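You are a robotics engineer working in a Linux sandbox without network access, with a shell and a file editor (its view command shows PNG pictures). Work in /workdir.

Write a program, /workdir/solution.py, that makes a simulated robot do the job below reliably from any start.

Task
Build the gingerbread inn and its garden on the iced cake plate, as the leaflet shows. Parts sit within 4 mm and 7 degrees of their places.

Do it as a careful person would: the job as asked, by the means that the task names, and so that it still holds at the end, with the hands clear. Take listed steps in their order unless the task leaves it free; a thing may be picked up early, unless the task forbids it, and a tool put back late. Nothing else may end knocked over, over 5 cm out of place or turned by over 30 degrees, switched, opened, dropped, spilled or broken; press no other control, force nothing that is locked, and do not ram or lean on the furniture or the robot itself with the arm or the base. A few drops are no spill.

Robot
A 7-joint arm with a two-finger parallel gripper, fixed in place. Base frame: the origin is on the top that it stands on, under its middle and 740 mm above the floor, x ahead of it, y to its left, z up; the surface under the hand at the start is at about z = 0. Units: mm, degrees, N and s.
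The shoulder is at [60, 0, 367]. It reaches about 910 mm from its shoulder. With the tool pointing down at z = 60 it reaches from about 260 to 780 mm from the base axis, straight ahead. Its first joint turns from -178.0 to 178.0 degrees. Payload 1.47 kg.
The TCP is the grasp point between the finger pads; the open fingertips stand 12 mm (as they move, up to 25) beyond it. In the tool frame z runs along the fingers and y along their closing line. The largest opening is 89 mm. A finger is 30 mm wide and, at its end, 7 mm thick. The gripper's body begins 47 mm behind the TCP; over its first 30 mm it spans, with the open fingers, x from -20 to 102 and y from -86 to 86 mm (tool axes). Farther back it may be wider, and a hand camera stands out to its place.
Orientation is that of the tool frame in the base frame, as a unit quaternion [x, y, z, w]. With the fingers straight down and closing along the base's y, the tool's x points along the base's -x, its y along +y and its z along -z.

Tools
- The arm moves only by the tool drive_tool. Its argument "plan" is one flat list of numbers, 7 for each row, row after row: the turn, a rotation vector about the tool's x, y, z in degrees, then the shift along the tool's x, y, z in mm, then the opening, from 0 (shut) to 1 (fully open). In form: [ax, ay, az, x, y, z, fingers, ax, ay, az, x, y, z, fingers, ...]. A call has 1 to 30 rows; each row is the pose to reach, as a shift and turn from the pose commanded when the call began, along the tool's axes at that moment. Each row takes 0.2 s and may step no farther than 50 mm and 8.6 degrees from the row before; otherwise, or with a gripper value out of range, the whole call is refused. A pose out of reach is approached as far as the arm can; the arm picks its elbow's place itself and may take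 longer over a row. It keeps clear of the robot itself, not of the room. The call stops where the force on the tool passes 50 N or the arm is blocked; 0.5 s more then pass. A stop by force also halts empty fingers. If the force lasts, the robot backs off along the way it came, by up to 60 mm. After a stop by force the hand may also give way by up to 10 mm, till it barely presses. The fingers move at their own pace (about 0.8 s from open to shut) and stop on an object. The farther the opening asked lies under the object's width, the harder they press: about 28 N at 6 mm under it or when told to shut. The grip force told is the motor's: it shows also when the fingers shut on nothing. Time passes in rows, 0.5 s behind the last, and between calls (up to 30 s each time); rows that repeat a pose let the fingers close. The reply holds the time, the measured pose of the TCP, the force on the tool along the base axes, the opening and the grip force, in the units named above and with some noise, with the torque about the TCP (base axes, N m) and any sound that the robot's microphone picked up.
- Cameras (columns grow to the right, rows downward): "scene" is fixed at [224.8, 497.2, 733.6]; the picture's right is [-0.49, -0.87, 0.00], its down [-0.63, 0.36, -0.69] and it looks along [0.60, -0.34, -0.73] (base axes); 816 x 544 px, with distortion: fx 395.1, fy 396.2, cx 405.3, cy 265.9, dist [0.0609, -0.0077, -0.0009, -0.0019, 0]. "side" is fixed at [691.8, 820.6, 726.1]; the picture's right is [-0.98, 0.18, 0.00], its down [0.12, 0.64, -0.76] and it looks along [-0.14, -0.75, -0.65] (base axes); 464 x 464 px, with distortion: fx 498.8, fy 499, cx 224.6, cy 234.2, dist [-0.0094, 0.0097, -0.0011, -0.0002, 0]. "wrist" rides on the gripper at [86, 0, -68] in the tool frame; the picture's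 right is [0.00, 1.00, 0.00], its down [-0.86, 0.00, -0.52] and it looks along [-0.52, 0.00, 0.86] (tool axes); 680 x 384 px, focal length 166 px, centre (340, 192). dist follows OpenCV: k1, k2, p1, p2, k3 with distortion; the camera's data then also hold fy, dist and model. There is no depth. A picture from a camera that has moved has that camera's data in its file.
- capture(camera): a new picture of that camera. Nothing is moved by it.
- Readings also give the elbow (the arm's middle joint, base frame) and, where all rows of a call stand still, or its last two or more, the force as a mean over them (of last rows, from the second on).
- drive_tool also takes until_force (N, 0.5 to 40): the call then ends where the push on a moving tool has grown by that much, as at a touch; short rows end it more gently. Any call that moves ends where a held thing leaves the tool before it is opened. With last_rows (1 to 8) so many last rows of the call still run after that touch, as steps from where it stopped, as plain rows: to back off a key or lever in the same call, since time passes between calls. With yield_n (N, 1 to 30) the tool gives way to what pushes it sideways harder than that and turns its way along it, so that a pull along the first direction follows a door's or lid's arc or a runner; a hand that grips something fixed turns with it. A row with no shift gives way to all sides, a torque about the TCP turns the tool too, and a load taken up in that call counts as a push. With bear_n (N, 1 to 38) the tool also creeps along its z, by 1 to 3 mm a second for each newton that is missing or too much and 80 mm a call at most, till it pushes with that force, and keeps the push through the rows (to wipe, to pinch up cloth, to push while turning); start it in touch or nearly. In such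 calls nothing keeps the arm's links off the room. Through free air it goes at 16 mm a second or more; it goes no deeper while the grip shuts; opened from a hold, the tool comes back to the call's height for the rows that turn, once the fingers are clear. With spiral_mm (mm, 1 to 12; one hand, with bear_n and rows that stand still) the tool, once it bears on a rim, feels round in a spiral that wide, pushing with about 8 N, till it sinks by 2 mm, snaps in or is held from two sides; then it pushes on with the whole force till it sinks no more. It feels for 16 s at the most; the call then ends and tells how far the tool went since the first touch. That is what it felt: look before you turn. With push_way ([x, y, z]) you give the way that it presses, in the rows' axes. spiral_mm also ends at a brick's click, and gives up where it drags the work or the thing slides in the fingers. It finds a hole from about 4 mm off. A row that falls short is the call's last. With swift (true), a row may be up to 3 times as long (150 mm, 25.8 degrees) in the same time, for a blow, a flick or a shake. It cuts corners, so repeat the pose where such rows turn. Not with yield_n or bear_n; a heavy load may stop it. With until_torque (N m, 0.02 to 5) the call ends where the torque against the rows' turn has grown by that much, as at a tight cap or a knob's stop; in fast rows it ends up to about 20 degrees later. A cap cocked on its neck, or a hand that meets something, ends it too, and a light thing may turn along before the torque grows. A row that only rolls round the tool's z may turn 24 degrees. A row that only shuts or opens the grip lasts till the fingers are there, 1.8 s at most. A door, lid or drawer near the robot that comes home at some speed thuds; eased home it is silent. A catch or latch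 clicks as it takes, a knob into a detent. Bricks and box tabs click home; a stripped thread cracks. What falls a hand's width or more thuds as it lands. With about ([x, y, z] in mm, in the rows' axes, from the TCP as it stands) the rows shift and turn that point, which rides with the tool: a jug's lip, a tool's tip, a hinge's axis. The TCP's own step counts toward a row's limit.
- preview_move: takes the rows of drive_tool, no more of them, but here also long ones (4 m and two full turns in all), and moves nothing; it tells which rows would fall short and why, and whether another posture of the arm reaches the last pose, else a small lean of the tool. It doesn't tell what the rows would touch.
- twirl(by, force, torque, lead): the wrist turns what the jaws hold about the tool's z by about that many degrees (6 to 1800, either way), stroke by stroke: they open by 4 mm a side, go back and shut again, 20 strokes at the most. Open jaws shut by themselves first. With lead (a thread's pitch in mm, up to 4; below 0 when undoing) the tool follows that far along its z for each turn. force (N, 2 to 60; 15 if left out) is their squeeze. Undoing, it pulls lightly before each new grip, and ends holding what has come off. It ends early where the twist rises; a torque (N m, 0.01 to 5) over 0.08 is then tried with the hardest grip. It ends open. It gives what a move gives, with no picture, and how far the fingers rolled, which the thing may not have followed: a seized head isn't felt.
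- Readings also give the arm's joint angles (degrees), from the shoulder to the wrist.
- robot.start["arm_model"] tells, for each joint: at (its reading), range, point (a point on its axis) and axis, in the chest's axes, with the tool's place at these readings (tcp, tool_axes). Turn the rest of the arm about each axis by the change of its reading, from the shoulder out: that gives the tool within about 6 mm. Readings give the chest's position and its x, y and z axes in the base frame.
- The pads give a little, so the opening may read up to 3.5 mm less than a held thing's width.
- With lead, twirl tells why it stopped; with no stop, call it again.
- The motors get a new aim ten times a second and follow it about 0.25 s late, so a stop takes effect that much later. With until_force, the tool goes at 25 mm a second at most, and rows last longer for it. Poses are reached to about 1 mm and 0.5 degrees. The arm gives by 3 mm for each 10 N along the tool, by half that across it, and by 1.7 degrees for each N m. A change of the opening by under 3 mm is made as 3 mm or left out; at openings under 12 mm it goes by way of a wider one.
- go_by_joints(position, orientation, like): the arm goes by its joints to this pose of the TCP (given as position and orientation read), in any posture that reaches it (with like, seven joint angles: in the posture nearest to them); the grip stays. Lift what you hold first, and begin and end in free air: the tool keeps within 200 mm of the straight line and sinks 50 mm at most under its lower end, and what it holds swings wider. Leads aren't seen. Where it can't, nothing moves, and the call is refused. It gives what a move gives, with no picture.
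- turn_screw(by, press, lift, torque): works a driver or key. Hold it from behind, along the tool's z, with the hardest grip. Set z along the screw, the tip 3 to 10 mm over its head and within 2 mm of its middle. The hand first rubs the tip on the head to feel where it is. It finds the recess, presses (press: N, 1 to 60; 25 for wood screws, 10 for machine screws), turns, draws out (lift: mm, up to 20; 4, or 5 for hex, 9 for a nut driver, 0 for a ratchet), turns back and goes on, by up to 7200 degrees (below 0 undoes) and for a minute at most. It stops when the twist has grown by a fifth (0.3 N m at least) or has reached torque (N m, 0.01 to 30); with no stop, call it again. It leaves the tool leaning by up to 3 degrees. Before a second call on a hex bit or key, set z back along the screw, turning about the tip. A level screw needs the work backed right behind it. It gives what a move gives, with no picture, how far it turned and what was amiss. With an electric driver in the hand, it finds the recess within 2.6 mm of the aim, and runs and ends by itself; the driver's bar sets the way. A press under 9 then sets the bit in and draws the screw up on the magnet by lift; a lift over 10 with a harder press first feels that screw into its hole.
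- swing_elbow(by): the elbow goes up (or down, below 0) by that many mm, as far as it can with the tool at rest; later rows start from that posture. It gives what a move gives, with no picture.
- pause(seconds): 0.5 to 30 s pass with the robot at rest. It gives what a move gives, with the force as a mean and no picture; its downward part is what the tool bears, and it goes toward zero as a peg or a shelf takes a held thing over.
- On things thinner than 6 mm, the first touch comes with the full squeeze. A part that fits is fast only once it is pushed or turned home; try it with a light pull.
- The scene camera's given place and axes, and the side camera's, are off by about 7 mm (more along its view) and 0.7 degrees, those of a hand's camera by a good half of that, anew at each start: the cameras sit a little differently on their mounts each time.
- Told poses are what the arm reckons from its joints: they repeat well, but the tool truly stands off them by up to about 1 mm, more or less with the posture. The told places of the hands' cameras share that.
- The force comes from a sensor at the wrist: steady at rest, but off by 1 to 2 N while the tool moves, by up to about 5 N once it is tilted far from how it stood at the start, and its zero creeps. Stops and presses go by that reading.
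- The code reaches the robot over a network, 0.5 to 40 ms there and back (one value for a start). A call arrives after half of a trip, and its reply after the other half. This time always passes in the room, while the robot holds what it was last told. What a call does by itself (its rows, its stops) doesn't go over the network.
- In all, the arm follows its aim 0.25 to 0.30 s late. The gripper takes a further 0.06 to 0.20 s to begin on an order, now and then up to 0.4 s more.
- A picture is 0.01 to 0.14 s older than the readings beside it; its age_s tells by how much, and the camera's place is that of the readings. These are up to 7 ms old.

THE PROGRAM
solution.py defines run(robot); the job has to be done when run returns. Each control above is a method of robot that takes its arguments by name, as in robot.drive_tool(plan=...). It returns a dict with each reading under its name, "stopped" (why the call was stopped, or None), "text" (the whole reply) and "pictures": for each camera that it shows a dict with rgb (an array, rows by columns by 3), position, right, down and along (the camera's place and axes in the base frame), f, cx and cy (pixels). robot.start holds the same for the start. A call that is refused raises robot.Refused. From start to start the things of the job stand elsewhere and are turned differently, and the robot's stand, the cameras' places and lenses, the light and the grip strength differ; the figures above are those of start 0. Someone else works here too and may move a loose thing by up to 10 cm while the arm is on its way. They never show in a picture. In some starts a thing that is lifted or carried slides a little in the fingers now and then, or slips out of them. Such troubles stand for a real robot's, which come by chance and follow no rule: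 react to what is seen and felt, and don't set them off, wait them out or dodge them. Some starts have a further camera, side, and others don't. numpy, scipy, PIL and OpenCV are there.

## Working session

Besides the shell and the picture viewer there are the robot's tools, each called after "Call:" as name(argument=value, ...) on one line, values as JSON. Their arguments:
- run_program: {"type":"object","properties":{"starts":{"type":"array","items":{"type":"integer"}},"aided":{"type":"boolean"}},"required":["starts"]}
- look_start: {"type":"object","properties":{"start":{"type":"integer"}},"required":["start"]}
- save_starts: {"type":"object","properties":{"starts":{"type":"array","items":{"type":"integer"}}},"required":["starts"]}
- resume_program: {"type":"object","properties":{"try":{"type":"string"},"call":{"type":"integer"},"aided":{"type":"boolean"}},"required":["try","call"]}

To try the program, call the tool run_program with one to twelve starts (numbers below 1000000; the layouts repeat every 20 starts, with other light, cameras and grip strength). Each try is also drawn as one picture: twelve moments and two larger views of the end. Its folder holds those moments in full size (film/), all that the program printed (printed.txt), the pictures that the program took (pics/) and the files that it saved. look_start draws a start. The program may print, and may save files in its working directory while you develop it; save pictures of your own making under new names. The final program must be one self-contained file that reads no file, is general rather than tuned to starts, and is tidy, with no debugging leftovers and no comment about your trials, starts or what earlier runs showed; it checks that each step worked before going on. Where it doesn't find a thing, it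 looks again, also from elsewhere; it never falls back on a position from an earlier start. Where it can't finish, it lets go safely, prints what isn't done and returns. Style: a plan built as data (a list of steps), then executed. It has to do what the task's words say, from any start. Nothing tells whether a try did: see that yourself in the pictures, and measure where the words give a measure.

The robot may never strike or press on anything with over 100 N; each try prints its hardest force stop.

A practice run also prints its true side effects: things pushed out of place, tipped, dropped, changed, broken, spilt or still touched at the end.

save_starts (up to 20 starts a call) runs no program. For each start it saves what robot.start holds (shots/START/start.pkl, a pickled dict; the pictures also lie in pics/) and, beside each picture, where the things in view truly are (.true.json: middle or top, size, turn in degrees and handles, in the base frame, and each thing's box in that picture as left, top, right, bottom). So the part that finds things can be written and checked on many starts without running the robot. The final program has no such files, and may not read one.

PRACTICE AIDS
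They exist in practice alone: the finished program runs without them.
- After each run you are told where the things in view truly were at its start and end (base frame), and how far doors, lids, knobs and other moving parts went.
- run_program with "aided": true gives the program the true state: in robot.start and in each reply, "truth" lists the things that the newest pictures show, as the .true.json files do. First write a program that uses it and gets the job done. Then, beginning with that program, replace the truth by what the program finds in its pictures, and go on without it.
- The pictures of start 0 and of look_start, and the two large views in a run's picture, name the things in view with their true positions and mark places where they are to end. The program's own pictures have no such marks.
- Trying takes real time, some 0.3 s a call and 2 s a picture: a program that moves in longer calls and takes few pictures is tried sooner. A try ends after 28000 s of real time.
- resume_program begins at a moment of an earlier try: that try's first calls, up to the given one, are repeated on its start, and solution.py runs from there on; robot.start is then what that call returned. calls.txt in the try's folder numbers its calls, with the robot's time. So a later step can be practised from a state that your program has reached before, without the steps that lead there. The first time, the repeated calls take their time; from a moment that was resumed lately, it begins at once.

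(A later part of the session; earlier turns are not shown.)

```bash
cd /workdir && cat src/d_plan.py
```

```text
# ---------------------------------------------------------------- reach, room and grips

SHOULDER = np.array([60.0, 0.0, 367.0])
ARM_SPAN, ARM_FOLDED, WRIST_BACK, WRIST_SIDE = 648.8, 122.0, 246.8, 76.0
DOWN = turn("y", 180)
FLATTEST = -0.35  # the upward part of the tool's axis when it leans most

# How much of a part the pads must cover, and how much is enough, in square mm.
PAD_AREAS = {"gumdrop": (35, 70), "stick": (90, 200), "ridge": (45, 60), "split fir": (180, 400),
             "pointed fir": (85, 300), "sign": (250, 700), "fence": (260, 530)}

# Opposite edges by which a part can be taken when it lies flat: x and z of the middle between them, the angle of
# the closing line from x, the width between the edges, their length, and the play that the open fingers can have.
FIR_RIMS = [(0, 30.5, 0, 49, 3, 9), (0, 5.5, 0, 60, 11, 9)]
RIMS = {
    "wall": [(0, 30, 90, 60, 76, 9), (58, 30, 90, 60, 13, 9), (-58, 30, 90, 60, 13, 9), (0, 43, 0, 80, 27, 3.7),
             (57.5, 43, 0, 15, 27, 3.7), (-57.5, 43, 0, 15, 27, 3.7)],
    "gable": [(67.5, 17, 0, 15, 27, 3.7), (-67.5, 17, 0, 15, 27, 3.7)],
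    "split fir": FIR_RIMS,
    "pointed fir": FIR_RIMS,
    "fence": [(0, 14, 0, 80, 28, 8.9), (0, 18, 90, 36, 3, 9), (32, 18, 90, 36, 3, 9), (-32, 18, 90, 36, 3, 9)],
    "sign": [(0, 48, 0, 42, 25, 9), (0, 30.5, 90, 61, 24, 9)],
    "gumdrop": [(0, 10.5, 90, 21, 5, 6)],
    "stick": [(0, 30, 90, 60, 7, 9)],
}

# The width of what the fingers take, and their openings for going over it and for letting go of it.
Jaws = collections.namedtuple("Jaws", "width wide ajar")

# A way to take a part: where it is, where it goes, and the tool's pose in the part's frame.
Grip = collections.namedtuple("Grip", "cost source place tool jaws")


@functools.cache
def cloud(shape):
    """Points strewn over a solid's surface."""
    step = 3.0 if np.ptp(shape.points, axis=0).max() < 200 else 8.0
    points = [np.linspace(shape.points[a], shape.points[b], 2 + int(norm(shape.points[a] - shape.points[b]) / step))
              for a, b in shape.edges[:, :2]]
    for face, n in zip(shape.faces, shape.normals):
        corners = shape.points[face]
        u = np.cross(n, np.eye(3)[np.argmin(abs(n))])
        axes = np.array([u, np.cross(n, u)]) / norm(u)
        flat = (corners - corners[0]) @ axes.T / step
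        low = np.floor(flat.min(0))
        if np.ptp(flat, axis=0).min() > 2.5:
            mask = np.zeros((np.ceil(flat.max(0)) - low + 1).astype(int)[::-1], np.uint8)
            cv2.fillPoly(mask, [np.rint((flat - low) * 16).astype(np.int32)], 1, cv2.LINE_8, 4)
            inner = np.argwhere(cv2.erode(mask, np.ones((3, 3)), borderValue=0))[:, ::-1]
            points.append(corners[0] + (inner + low) * step @ axes)
    return thinned(np.vstack(points), 1.5)


def thinned(points, step):
    return points[np.unique(np.rint(points / step), axis=0, return_index=True)[1]]


def clouds(bodies):
    return np.vstack([apply(b.pose, cloud(b.shape)) for b in bodies if b.name != "table"])


def room_left(tool, boxes, points, most):
    """By how much boxes in the tool frame keep more than their due room from the points (below 0: too near)."""
    p = tool[:3, :3].T.astype(np.float32) @ points - (tool[:3, 3] @ tool[:3, :3]).astype(np.float32)[:, None]
    low, high, due = boxes[:, 0:6:2, None], boxes[:, 1:6:2, None], boxes[:, 6]
    reach = (due + most)[:, None, None]
    outer = np.float32(low - reach), np.float32(high + reach)
    p = p.compress(((p > outer[0].min(0)) & (p < outer[1].max(0))).all(0), 1)
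    which, close = np.nonzero(((p > outer[0]) & (p < outer[1])).all(1))
    gaps = np.maximum(low[which, :, 0] - p.T[close], p.T[close] - high[which, :, 0])
    return (norm(np.maximum(gaps, 0), axis=1) + np.minimum(gaps.max(1), 0) - due[which]).min(initial=most)


def bounds(points):
    """The box round the points, as room_left takes it."""
    return np.r_[np.c_[points.min(0), points.max(0)].ravel(), 0][None]


def nearby(points, tool, radius=330.0):
    """The points round a pose, as columns."""
    return np.ascontiguousarray(points[norm(points - tool[:3, 3], axis=1) < radius].T, np.float32)


def outward(position, axis):
    """The way from the shoulder to the wrist: its part along the tool's axis and its part across."""
    way = position - WRIST_BACK * axis - SHOULDER
    along = (way * axis).sum(-1)
    return along, way - along[..., None] * axis


def stretch_left(tool):
    along, across = outward(tool[..., :3, 3], tool[..., :3, 2])
    return ARM_SPAN - np.hypot(along, norm(across, axis=-1) - WRIST_SIDE)


def reach_left(tool):
    """How far a pose, or each of a stack, lies inside the arm's reach."""
    across = outward(tool[..., :3, 3], tool[..., :3, 2])[1]
    radius = norm((tool[..., :3, 3] - SHOULDER)[..., :2], axis=-1)
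    stretch = stretch_left(tool)
    return np.min([stretch, ARM_SPAN - ARM_FOLDED - stretch, norm(across, axis=-1) - 120, radius - 150], 0)


def roll_of(tool):
    """The last joint's angle with the elbow up: 0 where the camera is on the far side."""
    across = outward(tool[..., :3, 3], tool[..., :3, 2])[1]
    return np.degrees(np.arctan2(-(across * tool[..., :3, 1]).sum(-1), (across * tool[..., :3, 0]).sum(-1)))


def posed(position, axis, roll):
    axis = axis / norm(axis)
    across = outward(position, axis)[1]
    T = shift(*position)
    T[:3, :3] = np.c_[across, np.cross(axis, across), axis * norm(across)] / norm(across)
    return T @ turn("z", roll)


def straight(A, B):
    """Poses from A to B, close together, on the straight way that never takes the last joint through its limit."""
    (mm, degrees), rolls = apart(A, B), (roll_of(A), roll_of(B))
    count = 2 + int(max(mm / 20, degrees / 7, np.ptp(rolls) / 7))
    return [posed(T[:3, 3], T[:3, 2], roll) for T, roll in zip(np.linspace(A, B, count), np.linspace(*rolls, count))]


def within(tool, spare):
    """The pose drawn in toward the shoulder, or pushed out, as far as the arm needs."""
    way = (tool[:3, 3] - SHOULDER) * (1, 1, 0)
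    for _ in range(150):
        if reach_left(tool) >= spare:
            break
        tool = shift(*(-2 if stretch_left(tool) < spare else 2) * way / norm(way)) @ tool
    return tool


def strain(tools):
    """A cost for a row of poses near the arm's limits; infinite beyond them."""
    spare, roll = reach_left(tools).min(0), abs(roll_of(tools)).max(0)
    cost = np.maximum(0, 30 - spare) ** 2 / 40 + np.maximum(0, roll - 115) ** 2 / 100
    steep = tools[0, ..., 2, 2]
    return np.where((spare < 4) | (roll > 155) | (steep > FLATTEST), np.inf, cost + 60 * np.maximum(0, steep + 0.7))


@functools.cache
def silhouette(kind):
    """The part as the finger pads meet it: points 1.5 mm apart in its x and z."""
    outline = OUTLINES.get(kind) or {"gumdrop": mirrored([(9, 0), (9, 12)]), "stick": mirrored([(4.5, 0), (4.5, 60)]),
                                     "ridge": mirrored([(57, -1.5), (57, 1.5)])}[kind]
    outline = np.array(outline, np.float32)
    grid = np.array([(x, z) for x in np.arange(-89.25, 90, 1.5) for z in np.arange(-0.75, 125, 1.5)])
    return grid[[cv2.pointPolygonTest(outline, (float(x), float(z)), False) > 0 for x, z in grid]]


def grip_at(width, x, z, lean, flip):
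    """The tool in the part's frame, with the middle of the fingertips at x, z."""
    return shift(x, 0, z) @ turn("y", lean) @ turn("z", 180 * flip) @ DOWN @ shift(0, 0, -fingertip(width))


@functools.cache
def face_grips(kind):
    """Ways to hold a part by its faces: their costs and the tool's poses in the part's frame."""
    flesh = silhouette(kind)
    middle, half, top = flesh.mean(0), flesh[:, 0].max(), flesh[:, 1].max()
    least, enough = PAD_AREAS.get(kind, (300, 800))
    xs = {"gumdrop": np.arange(-9, 10, 3), "stick": np.arange(-9, 10, 3), "pointed fir": np.arange(-24, 25, 3)}
    zs = {"gumdrop": np.arange(6, 10, 0.5), "ridge": np.arange(-4, 4, 1.0), "pointed fir": np.arange(53.5, 85, 1.5)}
    xs, zs = xs.get(kind, np.arange(-60, 61, 6)), zs.get(kind, np.arange(top - 36, top - 6, 3.0))
    costs, poses = [], []
    for lean in range(-60, 61, 6):
        s, c = np.sin(np.radians(lean)), np.cos(np.radians(lean))
        for x, z in itertools.product(xs[abs(xs) < half + 6], zs):
            across, depth = ((flesh - (x, z)) @ [[c, s], [-s, c]]).T
            touched = (abs(across) < 14.5) & (depth > 1) & (depth < 36)
            area = touched.sum() * 2.25
            if area < least or (depth[abs(across) < 22] > 44).any():
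                continue
            cost = (abs(lean) / 4 + (lean / 16) ** 2
                    + abs(flesh[touched, 0].mean() - middle[0]) / 4 + abs(across[touched].mean()) / 3
                    + 25 * max(0, 1 - area / enough) + 4 * max(0, area / enough - 1.25))
            if kind == "ridge":
                cost += 0.7 * (15 * abs(s) - z)
            if kind == "gumdrop":
                cost += 4 * (z - 6)
            for flip in (0,) if kind in ROUND else (0, 1):
                costs.append(cost)
                poses.append(grip_at(WIDTHS[kind], x, z, lean, flip))
    return np.array(costs), np.array(poses)


def spins(kind):
    """Turns after which a part looks the same."""
    return np.array([turn("z", a) for a in range(0, 360, 15 if kind in ROUND else 180)])


def raised(T, by):
    return shift(0, 0, by) @ T


def drawn_out(tool, by):
    """The tool moved as steeply up as it can go without pushing a pad against what is between them."""
    closing = tool[..., :3, 1]
    way = UP - closing * closing[..., 2:]
    moved = tool.copy()
    moved[..., :3, 3] += by * way / np.maximum(norm(way, axis=-1, keepdims=True), 1e-6)
    return moved


def backed(T, by):
    return T @ shift(0, 0, -by)


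def let_go_at(kind, place, grip, second):
    """Where a part is when the fingers open. A roof is let go with its top a little lifted, the second one
    by the finger's thickness; the long stick is let go just over its groove, a gumdrop just over its ring's floor."""
    if kind == "roof" and tilt(place) > 10:
        inner = -4.0 * np.sign(place[2, 1])
        return place @ shift(0, inner, 0) @ turn("x", np.sign(inner) * (9.5 if second else 2.0)) @ shift(0, -inner, 0)
    if kind == "ridge":
        tip = fingertip(WIDTHS[kind])
        bottom = (place @ grip @ [(-15, 15), (0, 0), (tip, tip), (1, 1)])[..., 2, :].min(-1)
        return place + (place[2, 3] + 2.0 - bottom)[..., None, None] * (shift(0, 0, 1) - np.eye(4))
    return raised(place, 1.0) if kind == "gumdrop" else place


def taking(tools):
    """Poses that the hand passes as it takes a part."""
    return np.array([tools, drawn_out(tools, 25), drawn_out(tools, 70)])


def leaving(tools):
    """Poses that the hand passes as it sets a part down and leaves it."""
    return np.array([tools, raised(tools, 25), raised(tools, 70), backed(tools, 30)])


def cheapest(costs, ways, boxes, points, limit=np.inf):
    """The cost and number of the cheapest way on which the boxes keep off the points; None if all pass the limit."""
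    chosen = (limit, None)
    for n in np.argsort(costs):
        if costs[n] >= chosen[0]:
            break
        room = 3.0
        for T in ways[:, n]:
            room = room_left(T, boxes, points, room) if room >= 0 else room
        if room >= 0 and costs[n] + 3 - room < chosen[0]:
            chosen = (costs[n] + 3 - room, n)
    return chosen


def choose_grip(kind, source, place, points, second):
    """The best grip by the faces that takes a standing part from source to place, or None. Source and place come
    back turned as that grip needs them. The hand keeps off the points."""
    (costs, tools), width = face_grips(kind), WIDTHS[kind]
    jaws = Jaws(width, width + 14, width + (5 if kind == "roof" else 7))
    sources, places = source @ spins(kind), place @ spins(kind)
    picks = taking(sources[:, None] @ tools)
    drops = leaving(np.array([let_go_at(kind, T, tools, second) @ tools for T in places]))
    pick_strain, drop_strain = strain(picks), strain(drops)
    wide, ajar = hand_boxes(jaws.wide, width), hand_boxes(jaws.ajar, width)
    before, after = nearby(points, source, 400), nearby(points, place, 400)
    best, limit = None, np.inf
    least = costs + pick_strain.min(0) + drop_strain.min(0)
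    for n in np.argsort(least):
        if least[n] >= limit - 0.5:
            break
        spare = limit - costs[n]
        drop_cost, drop = cheapest(drop_strain[:, n], drops[:, :, n], ajar, after, spare - pick_strain[:, n].min())
        if drop is None:
            continue
        pick_cost, pick = cheapest(pick_strain[:, n], picks[:, :, n], wide, before, spare - drop_cost)
        if pick is not None:
            limit = costs[n] + pick_cost + drop_cost
            best = Grip(limit, sources[pick], places[drop], tools[n], jaws)
    return best


def surroundings(board):
    """Points for the table round the board, for where the leaflet may stand, and for the robot's own stand."""
    table = np.mgrid[-560:560:8, -380:130:8, 0:1].reshape(3, -1).T
    x, up = np.mgrid[-330:380:12, 0:520:10].reshape(2, -1)
    stand = np.mgrid[2:160:6, -146:227:6, 80:111:30].reshape(3, -1).T
    return np.vstack([apply(board, table[(abs(table[:, 0]) > 390) | (table[:, 1] < -210)]),
                      apply(board, np.c_[x, 130 + 0.577 * up, np.minimum(up, 270)]), stand])


def cleared(tool, boxes, points, spare):
    """The pose, within reach and raised as little as leaves room for the boxes."""
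    while room_left(within(tool, spare), boxes, nearby(points, tool), 1.0) < 0:
        tool = raised(tool, 10)
    return within(tool, spare)


def ground_under(points, board):
    """The height of the table, the board or the plate under each point."""
    x, y = np.moveaxis(apply(inv(board), points)[..., :2], -1, 0)
    over_plate, over_board = (abs(x) < 157) & (abs(y) < 109), (abs(x) < 387) & (y > -207) & (y < 117)
    return np.select([over_plate, over_board], [ICING_TOP, BOARD_TOP], 0)


# ---------------------------------------------------------------- taking up a part that has fallen


def free_rests(part, others, fixtures, board, rng):
    """Where on the board there is room to set a part down, as two lists of costs and poses. In the first it ends
    upright: at best in a holder, or so little tipped that it rights itself. In the second it lies flat, on its
    end or as it lies now. others and fixtures are points of the other parts and of the rest."""
    kind, points = part.kind, part.shape.points

    def free(cost, T, *shunned):
        room = all(room_left(board @ T, bounds(points), nearby(s, board @ T, 200), 7.0) > 6 for s in shunned)
        return [(cost, pose) for pose in board @ T @ spins(kind)] if room else []

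    def resting(spot, attitudes):
        for cost, attitude in attitudes:
            T = spot @ attitude @ shift(*-part.middle)
            yield from free(cost, raised(T, BOARD_TOP - apply(T, points)[:, 2].min()), fixtures, others)

    holders = [p.home for p in kit_parts(None) if p.kind == kind or (kind in OUTLINES and p.kind in OUTLINES)]
    upright, anyhow = free(0, part.home, others), []
    for T in holders:
        upright += free(4, T, others) + free(30, raised(T, 8), others)
    standing = [(20, np.eye(4))] * (kind != "ridge")
    standing += [(50, turn("y", 28))] * (kind == "gumdrop" or part.stuff == "fir")
    lying = [(100, turn("x", 90 * (kind != "ridge"))), (130, shift(*-part.pose[:3, 3]) @ part.pose)] * (kind != "roof")
    lying += [(100, turn("y", 90))] * (kind in ("wall", "fence"))
    for x, y, yaw in rng.uniform((-340, -190, 0), (340, 100, 360), (100 if kind in ROUND else 1500, 3)):
        spot = shift(x, y) @ turn("z", yaw)
        upright += resting(spot, standing)
        anyhow += resting(spot, lying)
    return upright, [anyhow[n] for n in rng.permutation(len(anyhow))]


def lowest(tools, boxes):
    """For a stack of poses, how low the boxes come with their due room."""
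    sides = (tools[:, None, 2, :3, None] * boxes[:, :6].reshape(-1, 3, 2)).min(-1).sum(-1)
    return tools[:, 2, 3] + (sides - boxes[:, 6]).min(-1)


def best_rest(grips, rests, points):
    """Of the grips, the one that does best with one of the rests as its place; or None."""
    best, limit = None, np.inf
    costs, poses = np.array([cost for cost, _ in rests], float), np.reshape([pose for _, pose in rests], (-1, 4, 4))
    for grip in sorted(grips, key=lambda grip: grip.cost):
        if grip.cost + costs.min(initial=np.inf) >= limit:
            break
        ways, boxes = leaving(poses @ grip.tool), hand_boxes(grip.jaws.ajar, grip.jaws.width)
        totals = np.where(lowest(ways[0], boxes) < BOARD_TOP - 0.5, np.inf, grip.cost + costs + strain(ways))
        cost, n = cheapest(totals, ways, boxes, points, limit)
        if n is not None:
            best, limit = grip._replace(cost=cost, place=poses[n]), cost
    return best


def pinches(kind):
    """Where the pads can meet a part: a frame whose y is the closing line, the points in its x and z where the
    pads bear, and the jaws."""
    flesh, width = silhouette(kind), WIDTHS[kind]
    yield np.eye(4), flesh[abs(flesh[:, 0]) < 1.5] if kind in ROUND else flesh, Jaws(width, width + 9, width + 7)
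    for x, z, angle, width, length, play in RIMS.get(kind, []):
        flesh = np.mgrid[-3.75:4:1.5, 0.75 - length / 2:length / 2:1.5].reshape(2, -1).T
        yield shift(x, 0, z) @ turn("y", angle) @ turn("z", 90), flesh, Jaws(width, width + play, width + play)


def strewn_tools(kind, source, pinch, board, rng):
    """Poses of the tool, drawn by chance, that come at the pinch from above and stop short of the ground."""
    frame, flesh, jaws = pinch
    tools = source @ [turn("z", spin * (kind in ROUND)) @ frame @ grip_at(jaws.width, 0, 0, lean, spin > 180)
                      for lean, spin in rng.uniform(0, 360, (500, 2))]
    tools = np.tile(tools[tools[:, 2, 2] < FLATTEST], (20, 1, 1))
    aims = rng.choice(flesh, len(tools)) @ (source @ frame)[:3, ::2].T
    offsets = np.einsum("ni,nij->nj", aims, tools[:, :3, ::2]) + rng.uniform((-16, 2), (16, 22), (len(tools), 2))
    tools[:, :3, 3] += np.einsum("nij,nj->ni", tools[:, :3, ::2], offsets)
    outer = jaws.wide / 2 + 6
    corners = np.array([(x, y, fingertip(jaws.width), 1) for x in (-15, 15) for y in (-outer, outer)])
    tips = (corners @ tools.transpose(0, 2, 1))[..., :3]
    sunk = np.maximum(ground_under(tips, board) + 1.2 - tips[..., 2], 0).max(1, keepdims=True)
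    return drawn_out(tools, sunk / np.maximum(norm(tools[:, :2, 1], axis=1, keepdims=True), 0.3))


def makeshift_grips(kind, source, pinch, points, board, rng):
    """Grips from any side that keep off the points; a pad's corner will do."""
    (frame, flesh, jaws), tools = pinch, strewn_tools(kind, source, pinch, board, rng)
    tip, boxes = fingertip(jaws.width), hand_boxes(jaws.wide, jaws.width + 2.2)
    least = np.clip(0.09 * len(flesh), 11, 100)
    centre = apply(source, np.insert(silhouette(kind).mean(0), 1, 0))
    flesh, strains = apply(source @ frame, np.insert(flesh, 1, 0, 1)), strain(taking(tools))
    for tool, cost in zip(tools[strains < np.inf], strains[strains < np.inf]):
        across, _, along = apply(inv(tool), flesh).T
        touched = (abs(across) < 14.5) & (along < tip - 0.5) & (along > tip - 36)
        area = touched.sum() * 2.25
        if area >= least and all(room_left(T, boxes, points, 1.0) >= 0 for T in taking(tool)):
            lever, tight = norm(flesh[touched].mean(0) - centre), jaws.wide < jaws.width + 5
            cost += 30 * least / area + 300 / least + lever / 4 + 40 * tight
            yield Grip(cost, source, None, inv(source) @ tool, jaws)


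def choose_rescue(kind, source, upright, anyhow, points, board, rng, tried=()):
    """The best grip that takes a part, however it lies, to an upright rest; failing that, to another rest from
    which it can then be stood up; or None. It shuns poses of the tool that have been tried before."""
    def with_sequel(grip):
        sequel = choose_rescue(kind, grip.place, upright, [], points, board, rng)
        return grip.cost + (sequel.cost if sequel else 500)

    def repeats(grip):
        return sum(max(apart(source @ grip.tool, T)) < 20 for T in tried)

    before = nearby(np.vstack([points, apply(source, cloud(SHAPES[kind]))]), source, 400)
    after = nearby(points, board, 700)
    grips = [grip._replace(cost=grip.cost + 30 * repeats(grip)) for pinch in pinches(kind)
             for grip in itertools.islice(makeshift_grips(kind, source, pinch, before, board, rng), 150)]
    stages = filter(None, (best_rest(grips, [rest], after) for rest in anyhow[:200]))
    return best_rest(grips, upright, after) or min(itertools.islice(stages, 12), key=with_sequel, default=None)
```

```bash
cd /workdir && cat src/e_arm.py; cat pk2.py; cat mk.sh; cat all.sh; ls runs
```

```text
# ---------------------------------------------------------------- the arm


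class Linkage:
    """Foresees the arm's postures: for each small step of the tool, the joints turn as little as they can."""

    def __init__(self, start):
        model, chest = start["arm_model"], shift(*start["chest position"])
        self.at, self.limits = np.array(model["at"]), np.transpose(model["range"])
        self.points, self.axes = apply(chest, model["point"]), np.array(model["axis"])
        self.tool = chest @ shift(*model["tcp"])
        self.tool[:3, :3] = np.transpose(model["tool_axes"])

    def chain(self, joints):
        """The tool's pose at these angles, the joints' axes and a point on each."""
        T, axes, points = np.eye(4), [], []
        for axis, point, angle in zip(self.axes, self.points, joints - self.at):
            axes.append(T[:3, :3] @ axis)
            points.append(apply(T, point))
            T = T @ from_six(np.r_[axis * angle, point]) @ shift(*-point)
        return T @ self.tool, axes, points

    def toward(self, joints, goal):
        """The joints after one step toward the goal."""
        T, axes, points = self.chain(joints)
        J = np.c_[axes, np.cross(axes, T[:3, 3] - points) / 300].T
        miss = np.r_[cv2.Rodrigues(goal[:3, :3] @ T[:3, :3].T)[0].ravel(), (goal - T)[:3, 3] / 300]
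        step = np.degrees(J.T @ np.linalg.solve(J @ J.T + 1e-4 * np.eye(6), miss))
        return joints + step / max(1, abs(step).max() / 20)

    def twist(self, joints, poses):
        """A cost for going through the poses: for joints near their limits or racing, and for ending with the
        elbow aside or the wrist turned over."""
        path = [joints]
        for T in poses:
            path.append(self.toward(self.toward(path[-1], T), T))
        play = np.minimum(path - self.limits[0], self.limits[1] - path).min()
        race = abs(np.diff(path, axis=0)).max()
        return (max(0, 10 - play) ** 2 / 10 + max(0, race - 13) ** 2 / 20
                + (path[-1][2] / 20) ** 2 + max(0, abs(path[-1][4]) - 70) ** 2 / 100)


class Arm:
    """Moves and readings. Rows are reckoned from aim: where the tool stands, on average, for the pose last
    commanded. That takes out the arm's sag without chasing its scatter."""

    def __init__(self, robot):
        self.robot, self.hand, self.mount = robot, Frame(np.eye(4)), Frame(MOUNT)
        self.linkage, self.opening = Linkage(robot.start), OPEN
        self.read(robot.start)
        self.aim = self.tool

    def read(self, reply):
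        self.hand.local = shift(*reply["position"])
        self.hand.local[:3, :3] = Rotation.from_quat(reply["orientation"]).as_matrix()
        self.width, self.squeeze = reply["grip_width"], reply["gripper_force"]
        self.joints = np.array(reply["joint angles"], float)
        self.stopped = reply["stopped"] or ("out of reach" if "out of reach" in reply["text"] else None)

    @property
    def tool(self):
        return self.hand.local

    def over(self, goal):
        return self.tool[2, 3] - goal[2, 3]

    def drive(self, poses, **guard):
        """One row for each pose. True if the arm got through them."""
        for first in range(0, len(poses), 30):
            part = poses[first:first + 30]
            rows = [np.r_[to_six(inv(self.aim) @ T), self.opening / OPEN] for T in part]
            self.read(self.robot.drive_tool(plan=np.ravel(rows).tolist(), **guard))
            trust = 1.0 if self.stopped else 0.4 if apart(self.aim, part[-1])[0] < 100 else 0.7
            self.aim = blend(part[-1], self.tool, trust)
            if self.stopped:
                return False
        return True

    def follow(self, legs, pace=36.0, rest=2, **guard):
        """Goes through each leg's poses at up to pace mm a row, gently at the legs' ends."""
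        rows, last = [], self.aim
        for leg in legs:
            poses = [last] + list(leg)
            gaps = map(apart, poses, poses[1:])
            lengths = np.r_[0, np.cumsum([max(mm / pace, degrees / 7.0, 1e-6) for mm, degrees in gaps])]
            steps = np.ones(max(1, int(np.ceil(lengths[-1] + (pace > 10)))))
            steps[[0, -1]] = 0.5 if pace > 10 else 1
            for at in np.cumsum(steps) / steps.sum() * lengths[-1]:
                n = min(np.searchsorted(lengths, at) - 1, len(poses) - 2)
                rows.append(blend(poses[n], poses[n + 1], (at - lengths[n]) / (lengths[n + 1] - lengths[n])))
            last = poses[-1]
        return self.drive(rows + [last] * rest, **guard)

    def move(self, goal, **how):
        return self.follow([[goal]], **how)

    def rise(self, height):
        return self.move(within(raised(self.aim, max(0, height - self.aim[2, 3])), 20))

    def take_posture(self, joints):
        T = self.linkage.chain(joints)[0]
        self.read(self.robot.go_by_joints(position=T[:3, 3].tolist(), like=joints.tolist(),
                                          orientation=Rotation.from_matrix(T[:3, :3]).as_quat().tolist()))
        self.aim = self.tool
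        return not self.stopped

    def feel(self, goal, force, pace=2.0):
        """Creeps to the goal and stops at a touch. True if it got there."""
        return self.move(goal, pace=pace, rest=1, until_force=force)

    def settle(self):
        """Bears lightly down and gives way sideways, so that a chamfer can guide what the hand holds."""
        for rows, give in ((8, {}), (10, {"yield_n": 1})):
            self.drive([self.aim] * rows, bear_n=3, push_way=(-self.aim[2, :3]).tolist(), **give)
            self.aim = self.tool

    def fingers(self, opening):
        self.opening = opening
        return self.drive([self.aim] * 3)

    def pinch(self, width, doubt):
        """A light hold on a brittle thing. The jaws press hard once they are told a millimetre under its width,
        so they are told less than that, and close anew till they come to rest with a small squeeze. Where the
        width is in doubt by some mm, they work their way down through that range."""
        for guess in np.linspace(width + doubt, width - doubt, 14 + int(40 * doubt)):
            self.opening = guess - 0.75
            self.drive([self.aim])
            if self.squeeze > 2.3:
                break
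            self.opening = width + 6
            self.drive([self.aim])

    def look(self, camera="wrist"):
        picture = self.robot.capture(camera=camera)["pictures"][camera]
        if camera != "wrist":
            return View(picture)
        view = View(picture, self.mount, self.width)
        self.hand.local = view.carrier.local
        return view
import sys;sys.argv=['x','022','023','024','025']
exec(open('pk.py').read().split('import pickle')[0]);DD=D
from rp import *
S=(3,.4,.25,.15,.08)
for n in ('pointed fir#8','pointed fir#9','roof#2','gable#5','wall#0'):
    rows=[]
    for c in DD[n]:
        T=np.mean(c['T'][:2],0)
        if abs(T[2])>1.5: continue
        R=Run(c['d']+'/');A=R.adj;a,b=A[c['k']]['after'],A[c['k']+1]['after']
        s=np.sign((a['hand'][0][:3,:3]@b[n][0][:3,0])@(a['board'][0]@a[n][0])[:3,0]);true=s*T[0]+c['f'][3];r=[]
        for sx in S:
            V=R.load(c['k'],'before');p=R.F[n];was=p.local
            f,e=adjust(V,R.b.bodies(),{p:(0.1,0.01,2.0,sx,2.0,0.01)},(6,3,2))[p];r.append((true-to_six(inv(was)@p.local)[3],f/e))
        rows.append(r)
    rows=np.array(rows);print(n,'rms',np.sqrt((rows[...,0]**2).mean(0)).round(2),'max',abs(rows[...,0]).max(0).round(1),'min share',rows[...,1].min(0).round(2))
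#!/bin/bash
cd /workdir
if [ "$1" = final ]; then cat src/*.py > solution.py; else cat src/*.py dbg.py $1 > solution.py; fi
python3 -m py_compile solution.py && wc -l solution.py
#!/bin/bash
export OMP_NUM_THREADS=1
seq $1 $2 | awk '$1%20!=9' | xargs -P2 -I{} sh -c "python3 fake.py {} blind $3 $4 $5 2>&1 | grep '^With\|^Not\|^[0-9]* t \|Error' | uniq | tail -3 | cut -c1-170"
002_start3
003_start8
004_start3
005_start3
006_start3
007_start3
008_start3
009_start3
010_start0
010_start12
010_start3
010_start8
011_start0
011_start14
011_start3
011_start8
012_start0
012_start14
012_start3
012_start8
013_start0
013_start1
013_start10
013_start11
013_start12
013_start13
013_start14
013_start2
013_start4
013_start5
013_start6
013_start7
014_start15
014_start16
014_start17
014_start18
015_start0
015_start1
015_start19
015_start5
016_start0
016_start1
016_start19
016_start5
017_start24
017_start30
017_start32
017_start37
017_start38
017_start39
018_start22
018_start23
018_start25
018_start26
018_start27
018_start28
018_start31
018_start32
018_start35
018_start36
019_start23
020_start0
021_start25
022_start0
022_start1
022_start2
022_start3
022_start4
022_start5
022_start6
022_start7
023_start40
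023_start41
023_start42
023_start43
023_start44
023_start45
023_start46
023_start48
023_start50
024_start51
024_start52
024_start53
024_start54
024_start55
024_start56
025_start57
025_start58
025_start59
025_start60
025_start61
025_start62
025_start63
025_start64
025_start65
025_start66
025_start67
025_start68
026_start70
026_start71
026_start72
026_start73
026_start74
026_start75
026_start76
026_start77
026_start78
026_start79
026_start80
027_start105
027_start110
027_start119
027_start96
027_start99
028_start81
028_start82
028_start83
028_start84
028_start85
028_start86
028_start87
028_start88
028_start89
028_start90
028_start91
028_start92
029_start85
030_start85
```

```bash
cd /workdir && cat pk.py; echo ----; cat rp.py; echo ----; cat meas.py; echo ----; cat meas3.py; echo ----; cat fin.py; echo ---; cat dbg.py; ls runs/028_start81; cat runs/028_start81/printed.txt
```

```text
import re,glob,sys,os,collections,numpy as np
D=collections.defaultdict(list)
num=lambda s:[float(x) for x in s.split()]
for d in sorted(sum((glob.glob(f'runs/{a}*') for a in sys.argv[1:]),[])):
    if not os.path.exists(d+'/log.txt'): continue
    cur=None;seen=set()
    for l in open(d+'/log.txt'):
        t=re.sub(' +',' ',l.split('] ',1)[-1].strip())
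        if t.startswith('pick'):
            m=re.match(r'pick (.*?#\d+)',t);cur=dict(n=m[1],T=[],f=None,d=d[5:]) if m[1] not in seen else None;seen.add(m[1])
        elif cur:
            m=re.search(r'fit(\d+) '+cur['n']+r' \[(.*?)\]',t)
            if m and cur['f'] is None: cur['f']=num(m[2]);cur['k']=int(m[1])
            m=re.search(r'truth-model: .*?'+cur['n']+r' \[(.*?)\]',t)
            if m and cur['f']:
                cur['T'].append(num(m[1]))
                if len(cur['T'])==2: D[cur['n']].append(cur)
            if t.startswith('!!'): cur=None
import pickle
for n,L in sorted(D.items()):
    rows=[]
    for c in L:
        T=np.mean(c['T'][:2],0)
        if abs(T[2])>1.5: continue
        A=pickle.load(open(f"runs/{c['d']}/adj.pkl",'rb'));a,b=A[c['k']]['after'],A[c['k']+1]['after']
        s=np.sign((a['hand'][0][:3,:3]@b[n][0][:3,0])@(a['board'][0]@a[n][0])[:3,0])
        rows.append((c['f'][3],s*T[0],c['f'][4],c['f'][2]))
    f,T,fy,fa=np.array(rows).T;rms=lambda x:np.sqrt((x**2).mean())
    print(f"{n:14s} n{len(f)} fit x {f.mean():5.2f}±{f.std():.2f} | err with fit {T.mean():5.2f} rms {rms(T):.2f} max {abs(T).max():.1f} | without {(T+f).mean():5.2f} rms {rms(T+f):.2f} max {abs(T+f).max():.1f} | 0.3: {rms(T+.7*f):.2f} | y {fy.mean():.2f}±{fy.std():.2f} yaw ±{fa.std():.2f}")
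----
from load import *
import sys
class FakeRobot:
    Refused=KeyError
    def __init__(s): s.start=start(0)
def frames(b): return dict(board=b.board, plate=b.plate, mount=b.arm.mount, hand=b.arm.hand, **{f"{p.name}#{i}": p for i, p in enumerate(b.parts)})
class Run:
    def __init__(s,name):
        s.dir=sorted(glob.glob(f'runs/{name}*'))[0];s.adj=pickle.load(open(s.dir+'/adj.pkl','rb')) if os.path.exists(s.dir+'/adj.pkl') else []
        calls=[int(l.split()[0]) for l in open(s.dir+'/calls.txt') if 'capture' in l]
        pics=[p for p in sorted(glob.glob(s.dir+'/pics/*.png'),key=lambda p:int(os.path.basename(p).split('_')[0])) if not os.path.basename(p).startswith('000')]
        s.pics=dict(zip(calls,pics));s.b=Builder(FakeRobot(),[]);s.F=frames(s.b)
    def set(s,state):
        for k,(L,par) in state.items(): s.F[k].local=L.copy();s.F[k].parent=s.F[par] if par else None
    def view(s,call,cam='wrist',opening=OPEN):
        return View(loadpic(s.pics[call] if call else s.dir+f'/pics/000_{cam}.png'),s.b.arm.mount if cam=='wrist' else None,opening)
    def load(s,n,when='after'):
        a=s.adj[n];s.set(a[when]);V=[]
        for (call,cam,op,car),car2 in zip(a['views'],a['carriers']):
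            v=s.view(call,cam,op);v.carrier.local=(car if when=='before' else car2).copy();V.append(v)
        return V
def overlay(v,B,k=2,gain=1.0,reach=2,crop=None,hand=True):
    B=B+v.hand;dr=v.draw(B);im=cv2.resize(np.clip(v.rgb*gain,0,255).astype(np.uint8),None,fx=k,fy=k,interpolation=cv2.INTER_CUBIC)
    for i in np.unique(dr[0][dr[0]>=0]):
        b=B[i]
        if b.name=='table' or b.stuff=='other' or (b.name=='hand' and not hand):continue
        e=Edges.__new__(Edges);e.view=v;e.body=b
        if e.lay_out(B,i,dr,True,3.):
            for u in e.uv: cv2.circle(im,(int((u[0]+.5)*k),int((u[1]+.5)*k)),k//4,(255,0,255) if b.stuff in('icing','mint','red') else (0,255,255),-1)
    if crop: im=im[crop[1]*k:crop[3]*k,crop[0]*k:crop[2]*k]
    return im
if __name__=='__main__':
    R=Run(sys.argv[1]);ims=[]
    for n in sys.argv[2:]:
        for v in R.load(int(n)): ims.append(overlay(v,R.b.bodies(),crop=(100,0,580,330)))
    save(grid(ims,2))
----
from load import *
K=['wall','gable','roof','split fir','pointed fir','fence']*2+['sign','stick','stick']
def meas(D):
  for s,txt in D.items():
    v=np.array(txt.replace(';',' ').split(),float).reshape(-1,4);P=shift(*v[0,:2])@turn('z',v[0,3]);out=[];used=set()
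    for k,r in zip(K,v[1:]):
        mid=(SHAPES[k].points.min(0)+SHAPES[k].points.max(0))/2
        d,i,T=min((norm(apply(P@T,mid)-r[:3]),i,P@T) for _,kk,_,pl in LEAFLET if kk==k for i,T in enumerate(pl))
        used.add((k,i));out.append((d,0 if k=='stick' else abs((r[3]-heading(T[:,0])+90)%180-90),k))
    print(s,len(used),'places; worst %.1f mm (%s), %.0f deg'%(max(out)[0],max(out)[2],max(o[1] for o in out)))
if __name__=='__main__': meas({
70:"552 -10 29 138;569 -73 60 -132;559 -3 93 138;498 -9 126 -132;611 -125 68 -132;610 -125 76 138;547 125 48 137;487 1 60 48;498 -69 93 138;558 -65 126 -132;432 38 68 -133;431 39 76 -43;686 -2 48 -42;483 106 61 -42;637 42 60 0;595 80 60 0",
71:"377 350 29 93;345 294 60 3;388 351 93 -87;345 308 126 3;339 227 68 3;326 470 76 93;467 451 48 93;340 404 60 3;297 346 93 93;339 389 126 -177;325 470 68 3;339 226 76 93;478 261 48 93;410 480 61 93;474 329 60 0;471 383 60 0",
72:"559 9 29 140;579 -53 60 -130;566 16 93 140;505 7 126 -130;623 -103 68 -130;624 -104 76 140;547 143 48 140;494 17 60 50;508 -53 93 141;568 -45 126 -130;436 53 68 -130;436 53 76 -39;693 22 48 140;486 122 61 -39;642 65 60 0;598 100 60 0",
73:"357 -374 29 5;299 -344 60 -84;357 -384 93 6;313 -344 126 96;231 -341 68 -85;232 -341 76 5;461 -460 48 5;408 -334 60 -84;348 -294 93 6;393 -334 126 -84;474 -317 68 -85;474 -317 76 5;271 -478 48 5;488 -402 61 5;339 -472 60 0;394 -466 60 0",
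74:"333 -377 29 -2;280 -340 60 -93;332 -388 93 -3;293 -341 126 88;213 -327 68 -92;213 -328 76 177;424 -477 48 -3;389 -345 60 -93;336 -298 93 -2;375 -343 126 88;457 -337 68 -93;457 -337 76 -3;233 -469 48 -3;459 -423 61 -3;301 -472 60 0;356 -474 60 0",
75:"329 -397 29 2;273 -363 60 -89;329 -406 93 2;287 -362 126 -88;206 -355 68 -88;206 -355 76 2;428 -489 48 2;383 -360 60 -89;327 -316 93 2;369 -360 126 -88;451 -348 68 -89;451 -348 76 1;237 -495 48 -178;458 -433 61 2;305 -494 60 0;360 -491 60 0",
76:"579 95 29 141;600 33 60 51;586 102 93 141;526 92 126 -129;647 -17 68 -129;647 -18 76 -39;566 229 48 141;514 102 60 51;529 32 93 141;588 40 126 -129;457 136 68 -129;456 136 76 -39;714 109 48 142;505 207 61 -39;662 152 60 0;618 186 60 0",
77:"388 348 29 87;350 296 60 -3;399 348 93 -93;353 310 126 177;337 229 68 -4;337 229 76 87;489 438 48 87;357 406 60 -3;308 354 93 87;355 392 126 -3;350 472 68 -3;350 472 76 87;479 248 48 87;435 475 61 87;482 315 60 0;486 372 60 0",
78:"412 -360 29 1;357 -326 60 -89;413 -370 93 1;371 -327 126 91;290 -319 68 -89;534 -311 76 1;510 -453 48 1;467 -323 60 -89;411 -280 93 1;452 -324 126 91;534 -312 68 -89;289 -319 76 2;321 -459 48 1;542 -397 61 1;386 -457 60 0;442 -455 60 0",
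79:"585 12 29 131;596 -52 60 41;594 18 93 131;531 17 126 -139;631 -108 68 -139;631 -108 76 132;595 147 48 131;523 30 60 41;526 -41 93 132;585 -43 126 -139;472 74 68 -139;472 74 76 -48;720 4 48 131;531 135 61 -48;676 55 60 0;639 97 60 0",
80:"559 43 29 135;573 -21 60 45;567 49 93 135;505 45 126 -135;613 -76 68 -136;613 -76 76 134;561 178 48 134;496 57 60 45;502 -14 93 135;563 -12 126 -136;442 98 68 -135;441 98 76 -45;694 42 48 134;498 162 61 134;648 90 60 0;608 130 60 0"})
----
from rp import *
np.set_printoptions(precision=1,suppress=True,linewidth=200)
for d in sorted(glob.glob(f'runs/{sys.argv[1]}*')):
    R=Run(d[5:]);b=R.b;C=[c for c in R.pics if 'wrist' in R.pics[c]]
    V0=[R.view(0,c) for c in('wrist','scene')];b.board.local=b.plate.local=find_board(V0)[1]
    V=[R.view(c) for c in C[:6]];adjust(V[:1],b.bodies(),{b.board:ROUGH,b.plate:ROUGH},(16,10,5))
    adjust(V,b.bodies(),{b.plate:FLAT,b.arm.mount:MOUNT_ERROR,**{v.carrier:ARM_ERROR for v in V}},(16,8,4,2,2));adjust(V,b.bodies(),{b.board:ROUGH},(12,6,3,2))
    free=list(b.parts);pl={}
    for _,k,st,places in LEAFLET:
        for T in places:
            p=next(p for p in free if (p.kind,p.stuff)==(k,st));free.remove(p);p.local,p.parent=T,b.plate;pl[p]=T
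    V=[R.view(c) for c in C[-3:]];ps=[p for p in b.parts if p.kind in('gumdrop','ridge','roof')]
    adjust(V,b.bodies(),{b.plate:LEVEL,**{v.carrier:ARM_ERROR for v in V},**{p:(4,4,4,3,3,3) for p in ps}},(5,3,2,2))
    print(d[9:],' '.join(f"{p.name[:3]} {apply(p.local,p.middle)-apply(pl[p],p.middle)}"+(f" {tilt(p.local):.0f}°" if p.kind=='gumdrop' else f" {np.degrees(np.arccos(min(1,abs(p.local[:3,0]@pl[p][:3,0])))):.0f}°") for p in ps))
----
import sys,glob,cv2,numpy as np,pickle,json,os
from load import *
ims=[]
for d in sorted(sum((glob.glob(f'runs/{a}*') for a in sys.argv[1:]),[])):
    fs=sorted(glob.glob(d+'/pics/*wrist.png'),key=lambda f:int(os.path.basename(f).split('_')[0]))[-3:]
    row=[cv2.imread(f) for f in fs]
    im=np.hstack([r[20:300,160:520] for r in row]);cv2.putText(im,d[9:],(5,20),0,.7,(0,255,255),2);ims.append(im)
cv2.imwrite('v/a.png',np.vstack(ims))
---


# ==== development hooks (not part of the final program)
import pickle, time, traceback
np.set_printoptions(precision=1, suppress=True, linewidth=200)
_LOG = open("log.txt", "w", buffering=1)
_S = dict(b=None, pics=0, t=0, call=0, truth=None, n=0)
def log(*a): print(f"[{_S['call']:3d} {_S['t']:6.1f}]", *a, file=_LOG)
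def _frames(b): return dict(board=b.board, plate=b.plate, mount=b.arm.mount, hand=b.arm.hand, **{f"{p.name}#{i}": p for i, p in enumerate(b.parts)})
def _name(f):
    return next((k for k, v in _frames(_S['b']).items() if v is f), None)
def _state(b): return {k: (f.local.copy(), _name(f.parent) if f.parent is not None else None) for k, f in _frames(b).items()}
_vinit = View.__init__
def _vi(self, picture, mount=None, opening=OPEN):
    _vinit(self, picture, mount, opening); self.call, self.opening = _S['call'], opening
    self.cam = 'wrist' if mount else ('scene' if self.size[0] > 600 else 'side')
View.__init__ = _vi
_adj = adjust
_ADJ = []
def adjust(views, bodies, loose, reaches, *a, **k):
    b = _S['b']; before = _state(b); st = {f: f.local for f in loose}; t = time.process_time()
    vs = [(v.call, v.cam, v.opening, v.carrier.local.copy()) for v in views]
    r = _S['adj'] = _adj(views, bodies, loose, reaches, *a, **k)
    _ADJ.append(dict(views=vs, before=before, after=_state(b), loose={_name(f): s for f, s in loose.items() if _name(f)}, reaches=reaches, carriers=[v.carrier.local.copy() for v in views]))
    pickle.dump(_ADJ, open("adj.pkl", "wb"))
    log(f"  fit{len(_ADJ)-1}", " | ".join(f"{_name(f) or 'view'} {to_six(inv(st[f]) @ f.local)} {r[f] if r[f][1] else ''}" for f in loose), f"{time.process_time()-t:.1f}s")
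    return r
class _Robot:
    def __init__(self, robot): self._r = robot; self.start = robot.start; self.Refused = robot.Refused
    def __getattr__(self, name):
        f = getattr(self._r, name)
        def call(**k):
            r = f(**k); _S['call'] += 1; _S['t'] = r.get('t', _S['t'])
            if 'truth' in r: _S['truth'] = r['truth']
            if name == 'capture' and r.get('truth'): _S['pending'] = r['truth']
            if name != 'capture':
                b = _S['b']; P = inv(b.plate.pose)
                log(f"    {name[:5]} n{len(k.get('plan', []))//7} {dict((a, np.rint(v) if a == 'like' else v) for a, v in k.items() if a not in ('plan', 'position', 'orientation', 'push_way')) or ''} at {apply(P, r['position'])} F {P[:3,:3] @ r['contact_force']} w {r['grip_width']} g {r['gripper_force']} J {np.rint(r['joint angles']).astype(int)}", (r['stopped'] or '')[:70],
                    ' // '.join(l for l in r['text'].split('\n') if not l.startswith('stopped') and l.split(':')[0] not in ('t', 'mean force', 'position', 'orientation', 'contact_force', 'moment', 'grip_width', 'gripper_force', 'joint angles', 'elbow', "joints allow a turn about the tool's z of", 'chest position', 'chest axes')))
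            return r
        return call
_KIND = {'gingerbread side wall': 'wall', 'gingerbread gable': 'gable', 'gingerbread roof': 'roof', 'split fir biscuit': 'split fir', 'pointed fir biscuit': 'pointed fir', 'gingerbread fence': 'fence', 'gingerbread sign': 'sign', 'short peppermint stick': 'stick'}
_look = Arm.look
def _lk(self, *a, **k):
    v = _look(self, *a, **k); b = _S['b']; tr = _S.pop('pending', None); out = []
    for t in tr or []:
        ps = [p for p in b.parts if p.kind == _KIND.get(t['name'])]
        if not ps: continue
        mid = lambda p: apply(p.pose, (p.shape.points.min(0) + p.shape.points.max(0)) / 2)
        p = min(ps, key=lambda p: norm(mid(p) - t['centre'])); e = (t['centre'] - mid(p)) @ p.pose[:3, :3]
        if p is b.held or norm(e) > 3: out.append(f"{_name(p)} {e} tilt {t['tilt']}/{np.degrees(np.arccos(min(1, p.pose[2, 2]))):.0f} yaw {(t['yaw'] - heading(p.pose[:, 0]) + 90) % 180 - 90:.0f}")
    if out and _S['call'] > 12: log("      truth-model:", " ; ".join(out[:4]))
    return v
Arm.look = _lk
def _trace(name):
    f = getattr(Builder, name)
    def g(self, *a, **k):
        d = [(_name(x) if isinstance(x, Frame) else f"{x.kind}@{x.place[:2,3]}" if isinstance(x, Step) else f"c{x.cost:.0f} w{x.jaws.width} tool{to_six(x.tool @ DOWN)} lean {180 - tilt(x.source @ x.tool):.0f}->{180 - tilt(x.place @ x.tool):.0f} to {to_six(inv(self.board.pose) @ x.place)}" if isinstance(x, Grip) else '') for x in a]
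        log(name, *d)
        try: return f(self, *a, **k)
        except Trouble as e:
            log("!! TROUBLE in", name, e); raise
    setattr(Builder, name, g)
for _n in ("survey", "pick", "put", "search", "recognise", "set_down", "doubt", "stand_up", "review", "untwist", "make_room"):
    if hasattr(Builder, _n): _trace(_n)
_se = Builder.search
def _sel(self, part):
    _se(self, part); T = inv(self.board.pose) @ part.pose
    log("FOUND" if part not in self.astray else "MISSED", _name(part), apply(T, part.middle), f"up {T[2, :3].round(2).tolist()}")
Builder.search = _sel
_tw = Linkage.twist
def _twl(self, joints, poses):
    c = _tw(self, joints, poses); _S.setdefault('tw', []).append(c); return c
Linkage.twist = _twl
_tr = Builder.travel
def _trl(self, goal):
    _S['tw'] = []; t = time.process_time()
    try: return _tr(self, goal)
    finally:
        if len(_S['tw']) > 1: log("DETOUR", len(_S['tw']), f"direct {_S['tw'][0]:.0f} best {min(_S['tw']):.0f} {time.process_time() - t:.1f}s")
Builder.travel = _trl
_pres = presence
def presence(views, bodies):
    r = _S['pres'] = _pres(views, bodies); return r
_sits = Builder.sits
def _sl(self, part, place, views, *a):
    ok = _sits(self, part, place, views, *a); L = _ADJ[-1]['after'][_name(part)][0] if _ADJ else place; f, e = _S.get('adj', {}).get(part, (0, 0))
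    mm, dg = apart(L @ shift(*part.middle), place @ shift(*part.middle))
    log("SITS", part.name, len(views), f"share {_S.get('pres', {}).get(part, 1):.2f} hits {f}/{e} off {mm:.1f} {dg:.1f}", "" if ok else "NO!"); return ok
Builder.sits = _sl
_feel = Arm.feel
def _fl(self, goal, *a, **k):
    import sys
    r = _feel(self, goal, *a, **k); fr = sys._getframe(1); b = _S['b']
    if fr.f_code.co_name == 'seat': g = fr.f_locals['goal']; log("SEAT", b.held.name, fr.f_locals['n'], f"{self.over(g):.1f}", (self.tool - g)[:3, 3] @ b.plate.pose[:3, :2])
    if fr.f_code.co_name == 'pick':
        v = fr.f_locals; log("SHARES", f"{v['found']}/{v['expected']}", " ".join(f"{p.name[:3]}{'*' * (p is v['part'])}{'+' * (p.parent is b.plate)}:{s:.2f}" for p, s in v['shares'].items()))
    return r
Arm.feel = _fl
_binit = Builder.__init__
def _bi(self, *a): _S['b'] = self; _binit(self, *a)
Builder.__init__ = _bi
_run = run
def run(robot):
    try: _run(_Robot(robot))
    except Exception:
        log(traceback.format_exc()); print(traceback.format_exc()[-600:])
    b = _S['b']; log("END plate", to_six(b.plate.pose)); pickle.dump(_state(b), open("end.pkl", "wb"))
calls.txt
film
film.png
pics
printed.txt
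solution.py
With 16 of 20 parts in place: the fence didn't go home.
```

```bash
cd /workdir && export OMP_NUM_THREADS=1 && sed -i "s#Run(c\['d'\]+'/')#Run(c['d'])#" pk2.py && timeout 550 python3 pk2.py
```

```text
pointed fir#8 rms [0.64 0.69 0.73 0.74 0.75] max [1.3 1.6 1.8 1.9 1.9] min share [0.7  0.71 0.71 0.71 0.71]
pointed fir#9 rms [0.95 0.57 0.6  0.62 0.62] max [2.7 1.3 1.5 1.5 1.5] min share [0.63 0.65 0.65 0.64 0.65]
roof#2 rms [0.65 0.54 0.55 0.57 0.57] max [1.5 1.4 1.4 1.4 1.4] min share [0.9 0.9 0.9 0.9 0.9]
gable#5 rms [0.61 0.73 0.77 0.79 0.8 ] max [1.3 1.3 1.5 1.5 1.5] min share [0.94 0.94 0.95 0.95 0.95]
wall#0 rms [0.72 0.54 0.56 0.57 0.58] max [1.9 1.3 1.2 1.2 1.2] min share [0.78 0.76 0.72 0.73 0.73]
```

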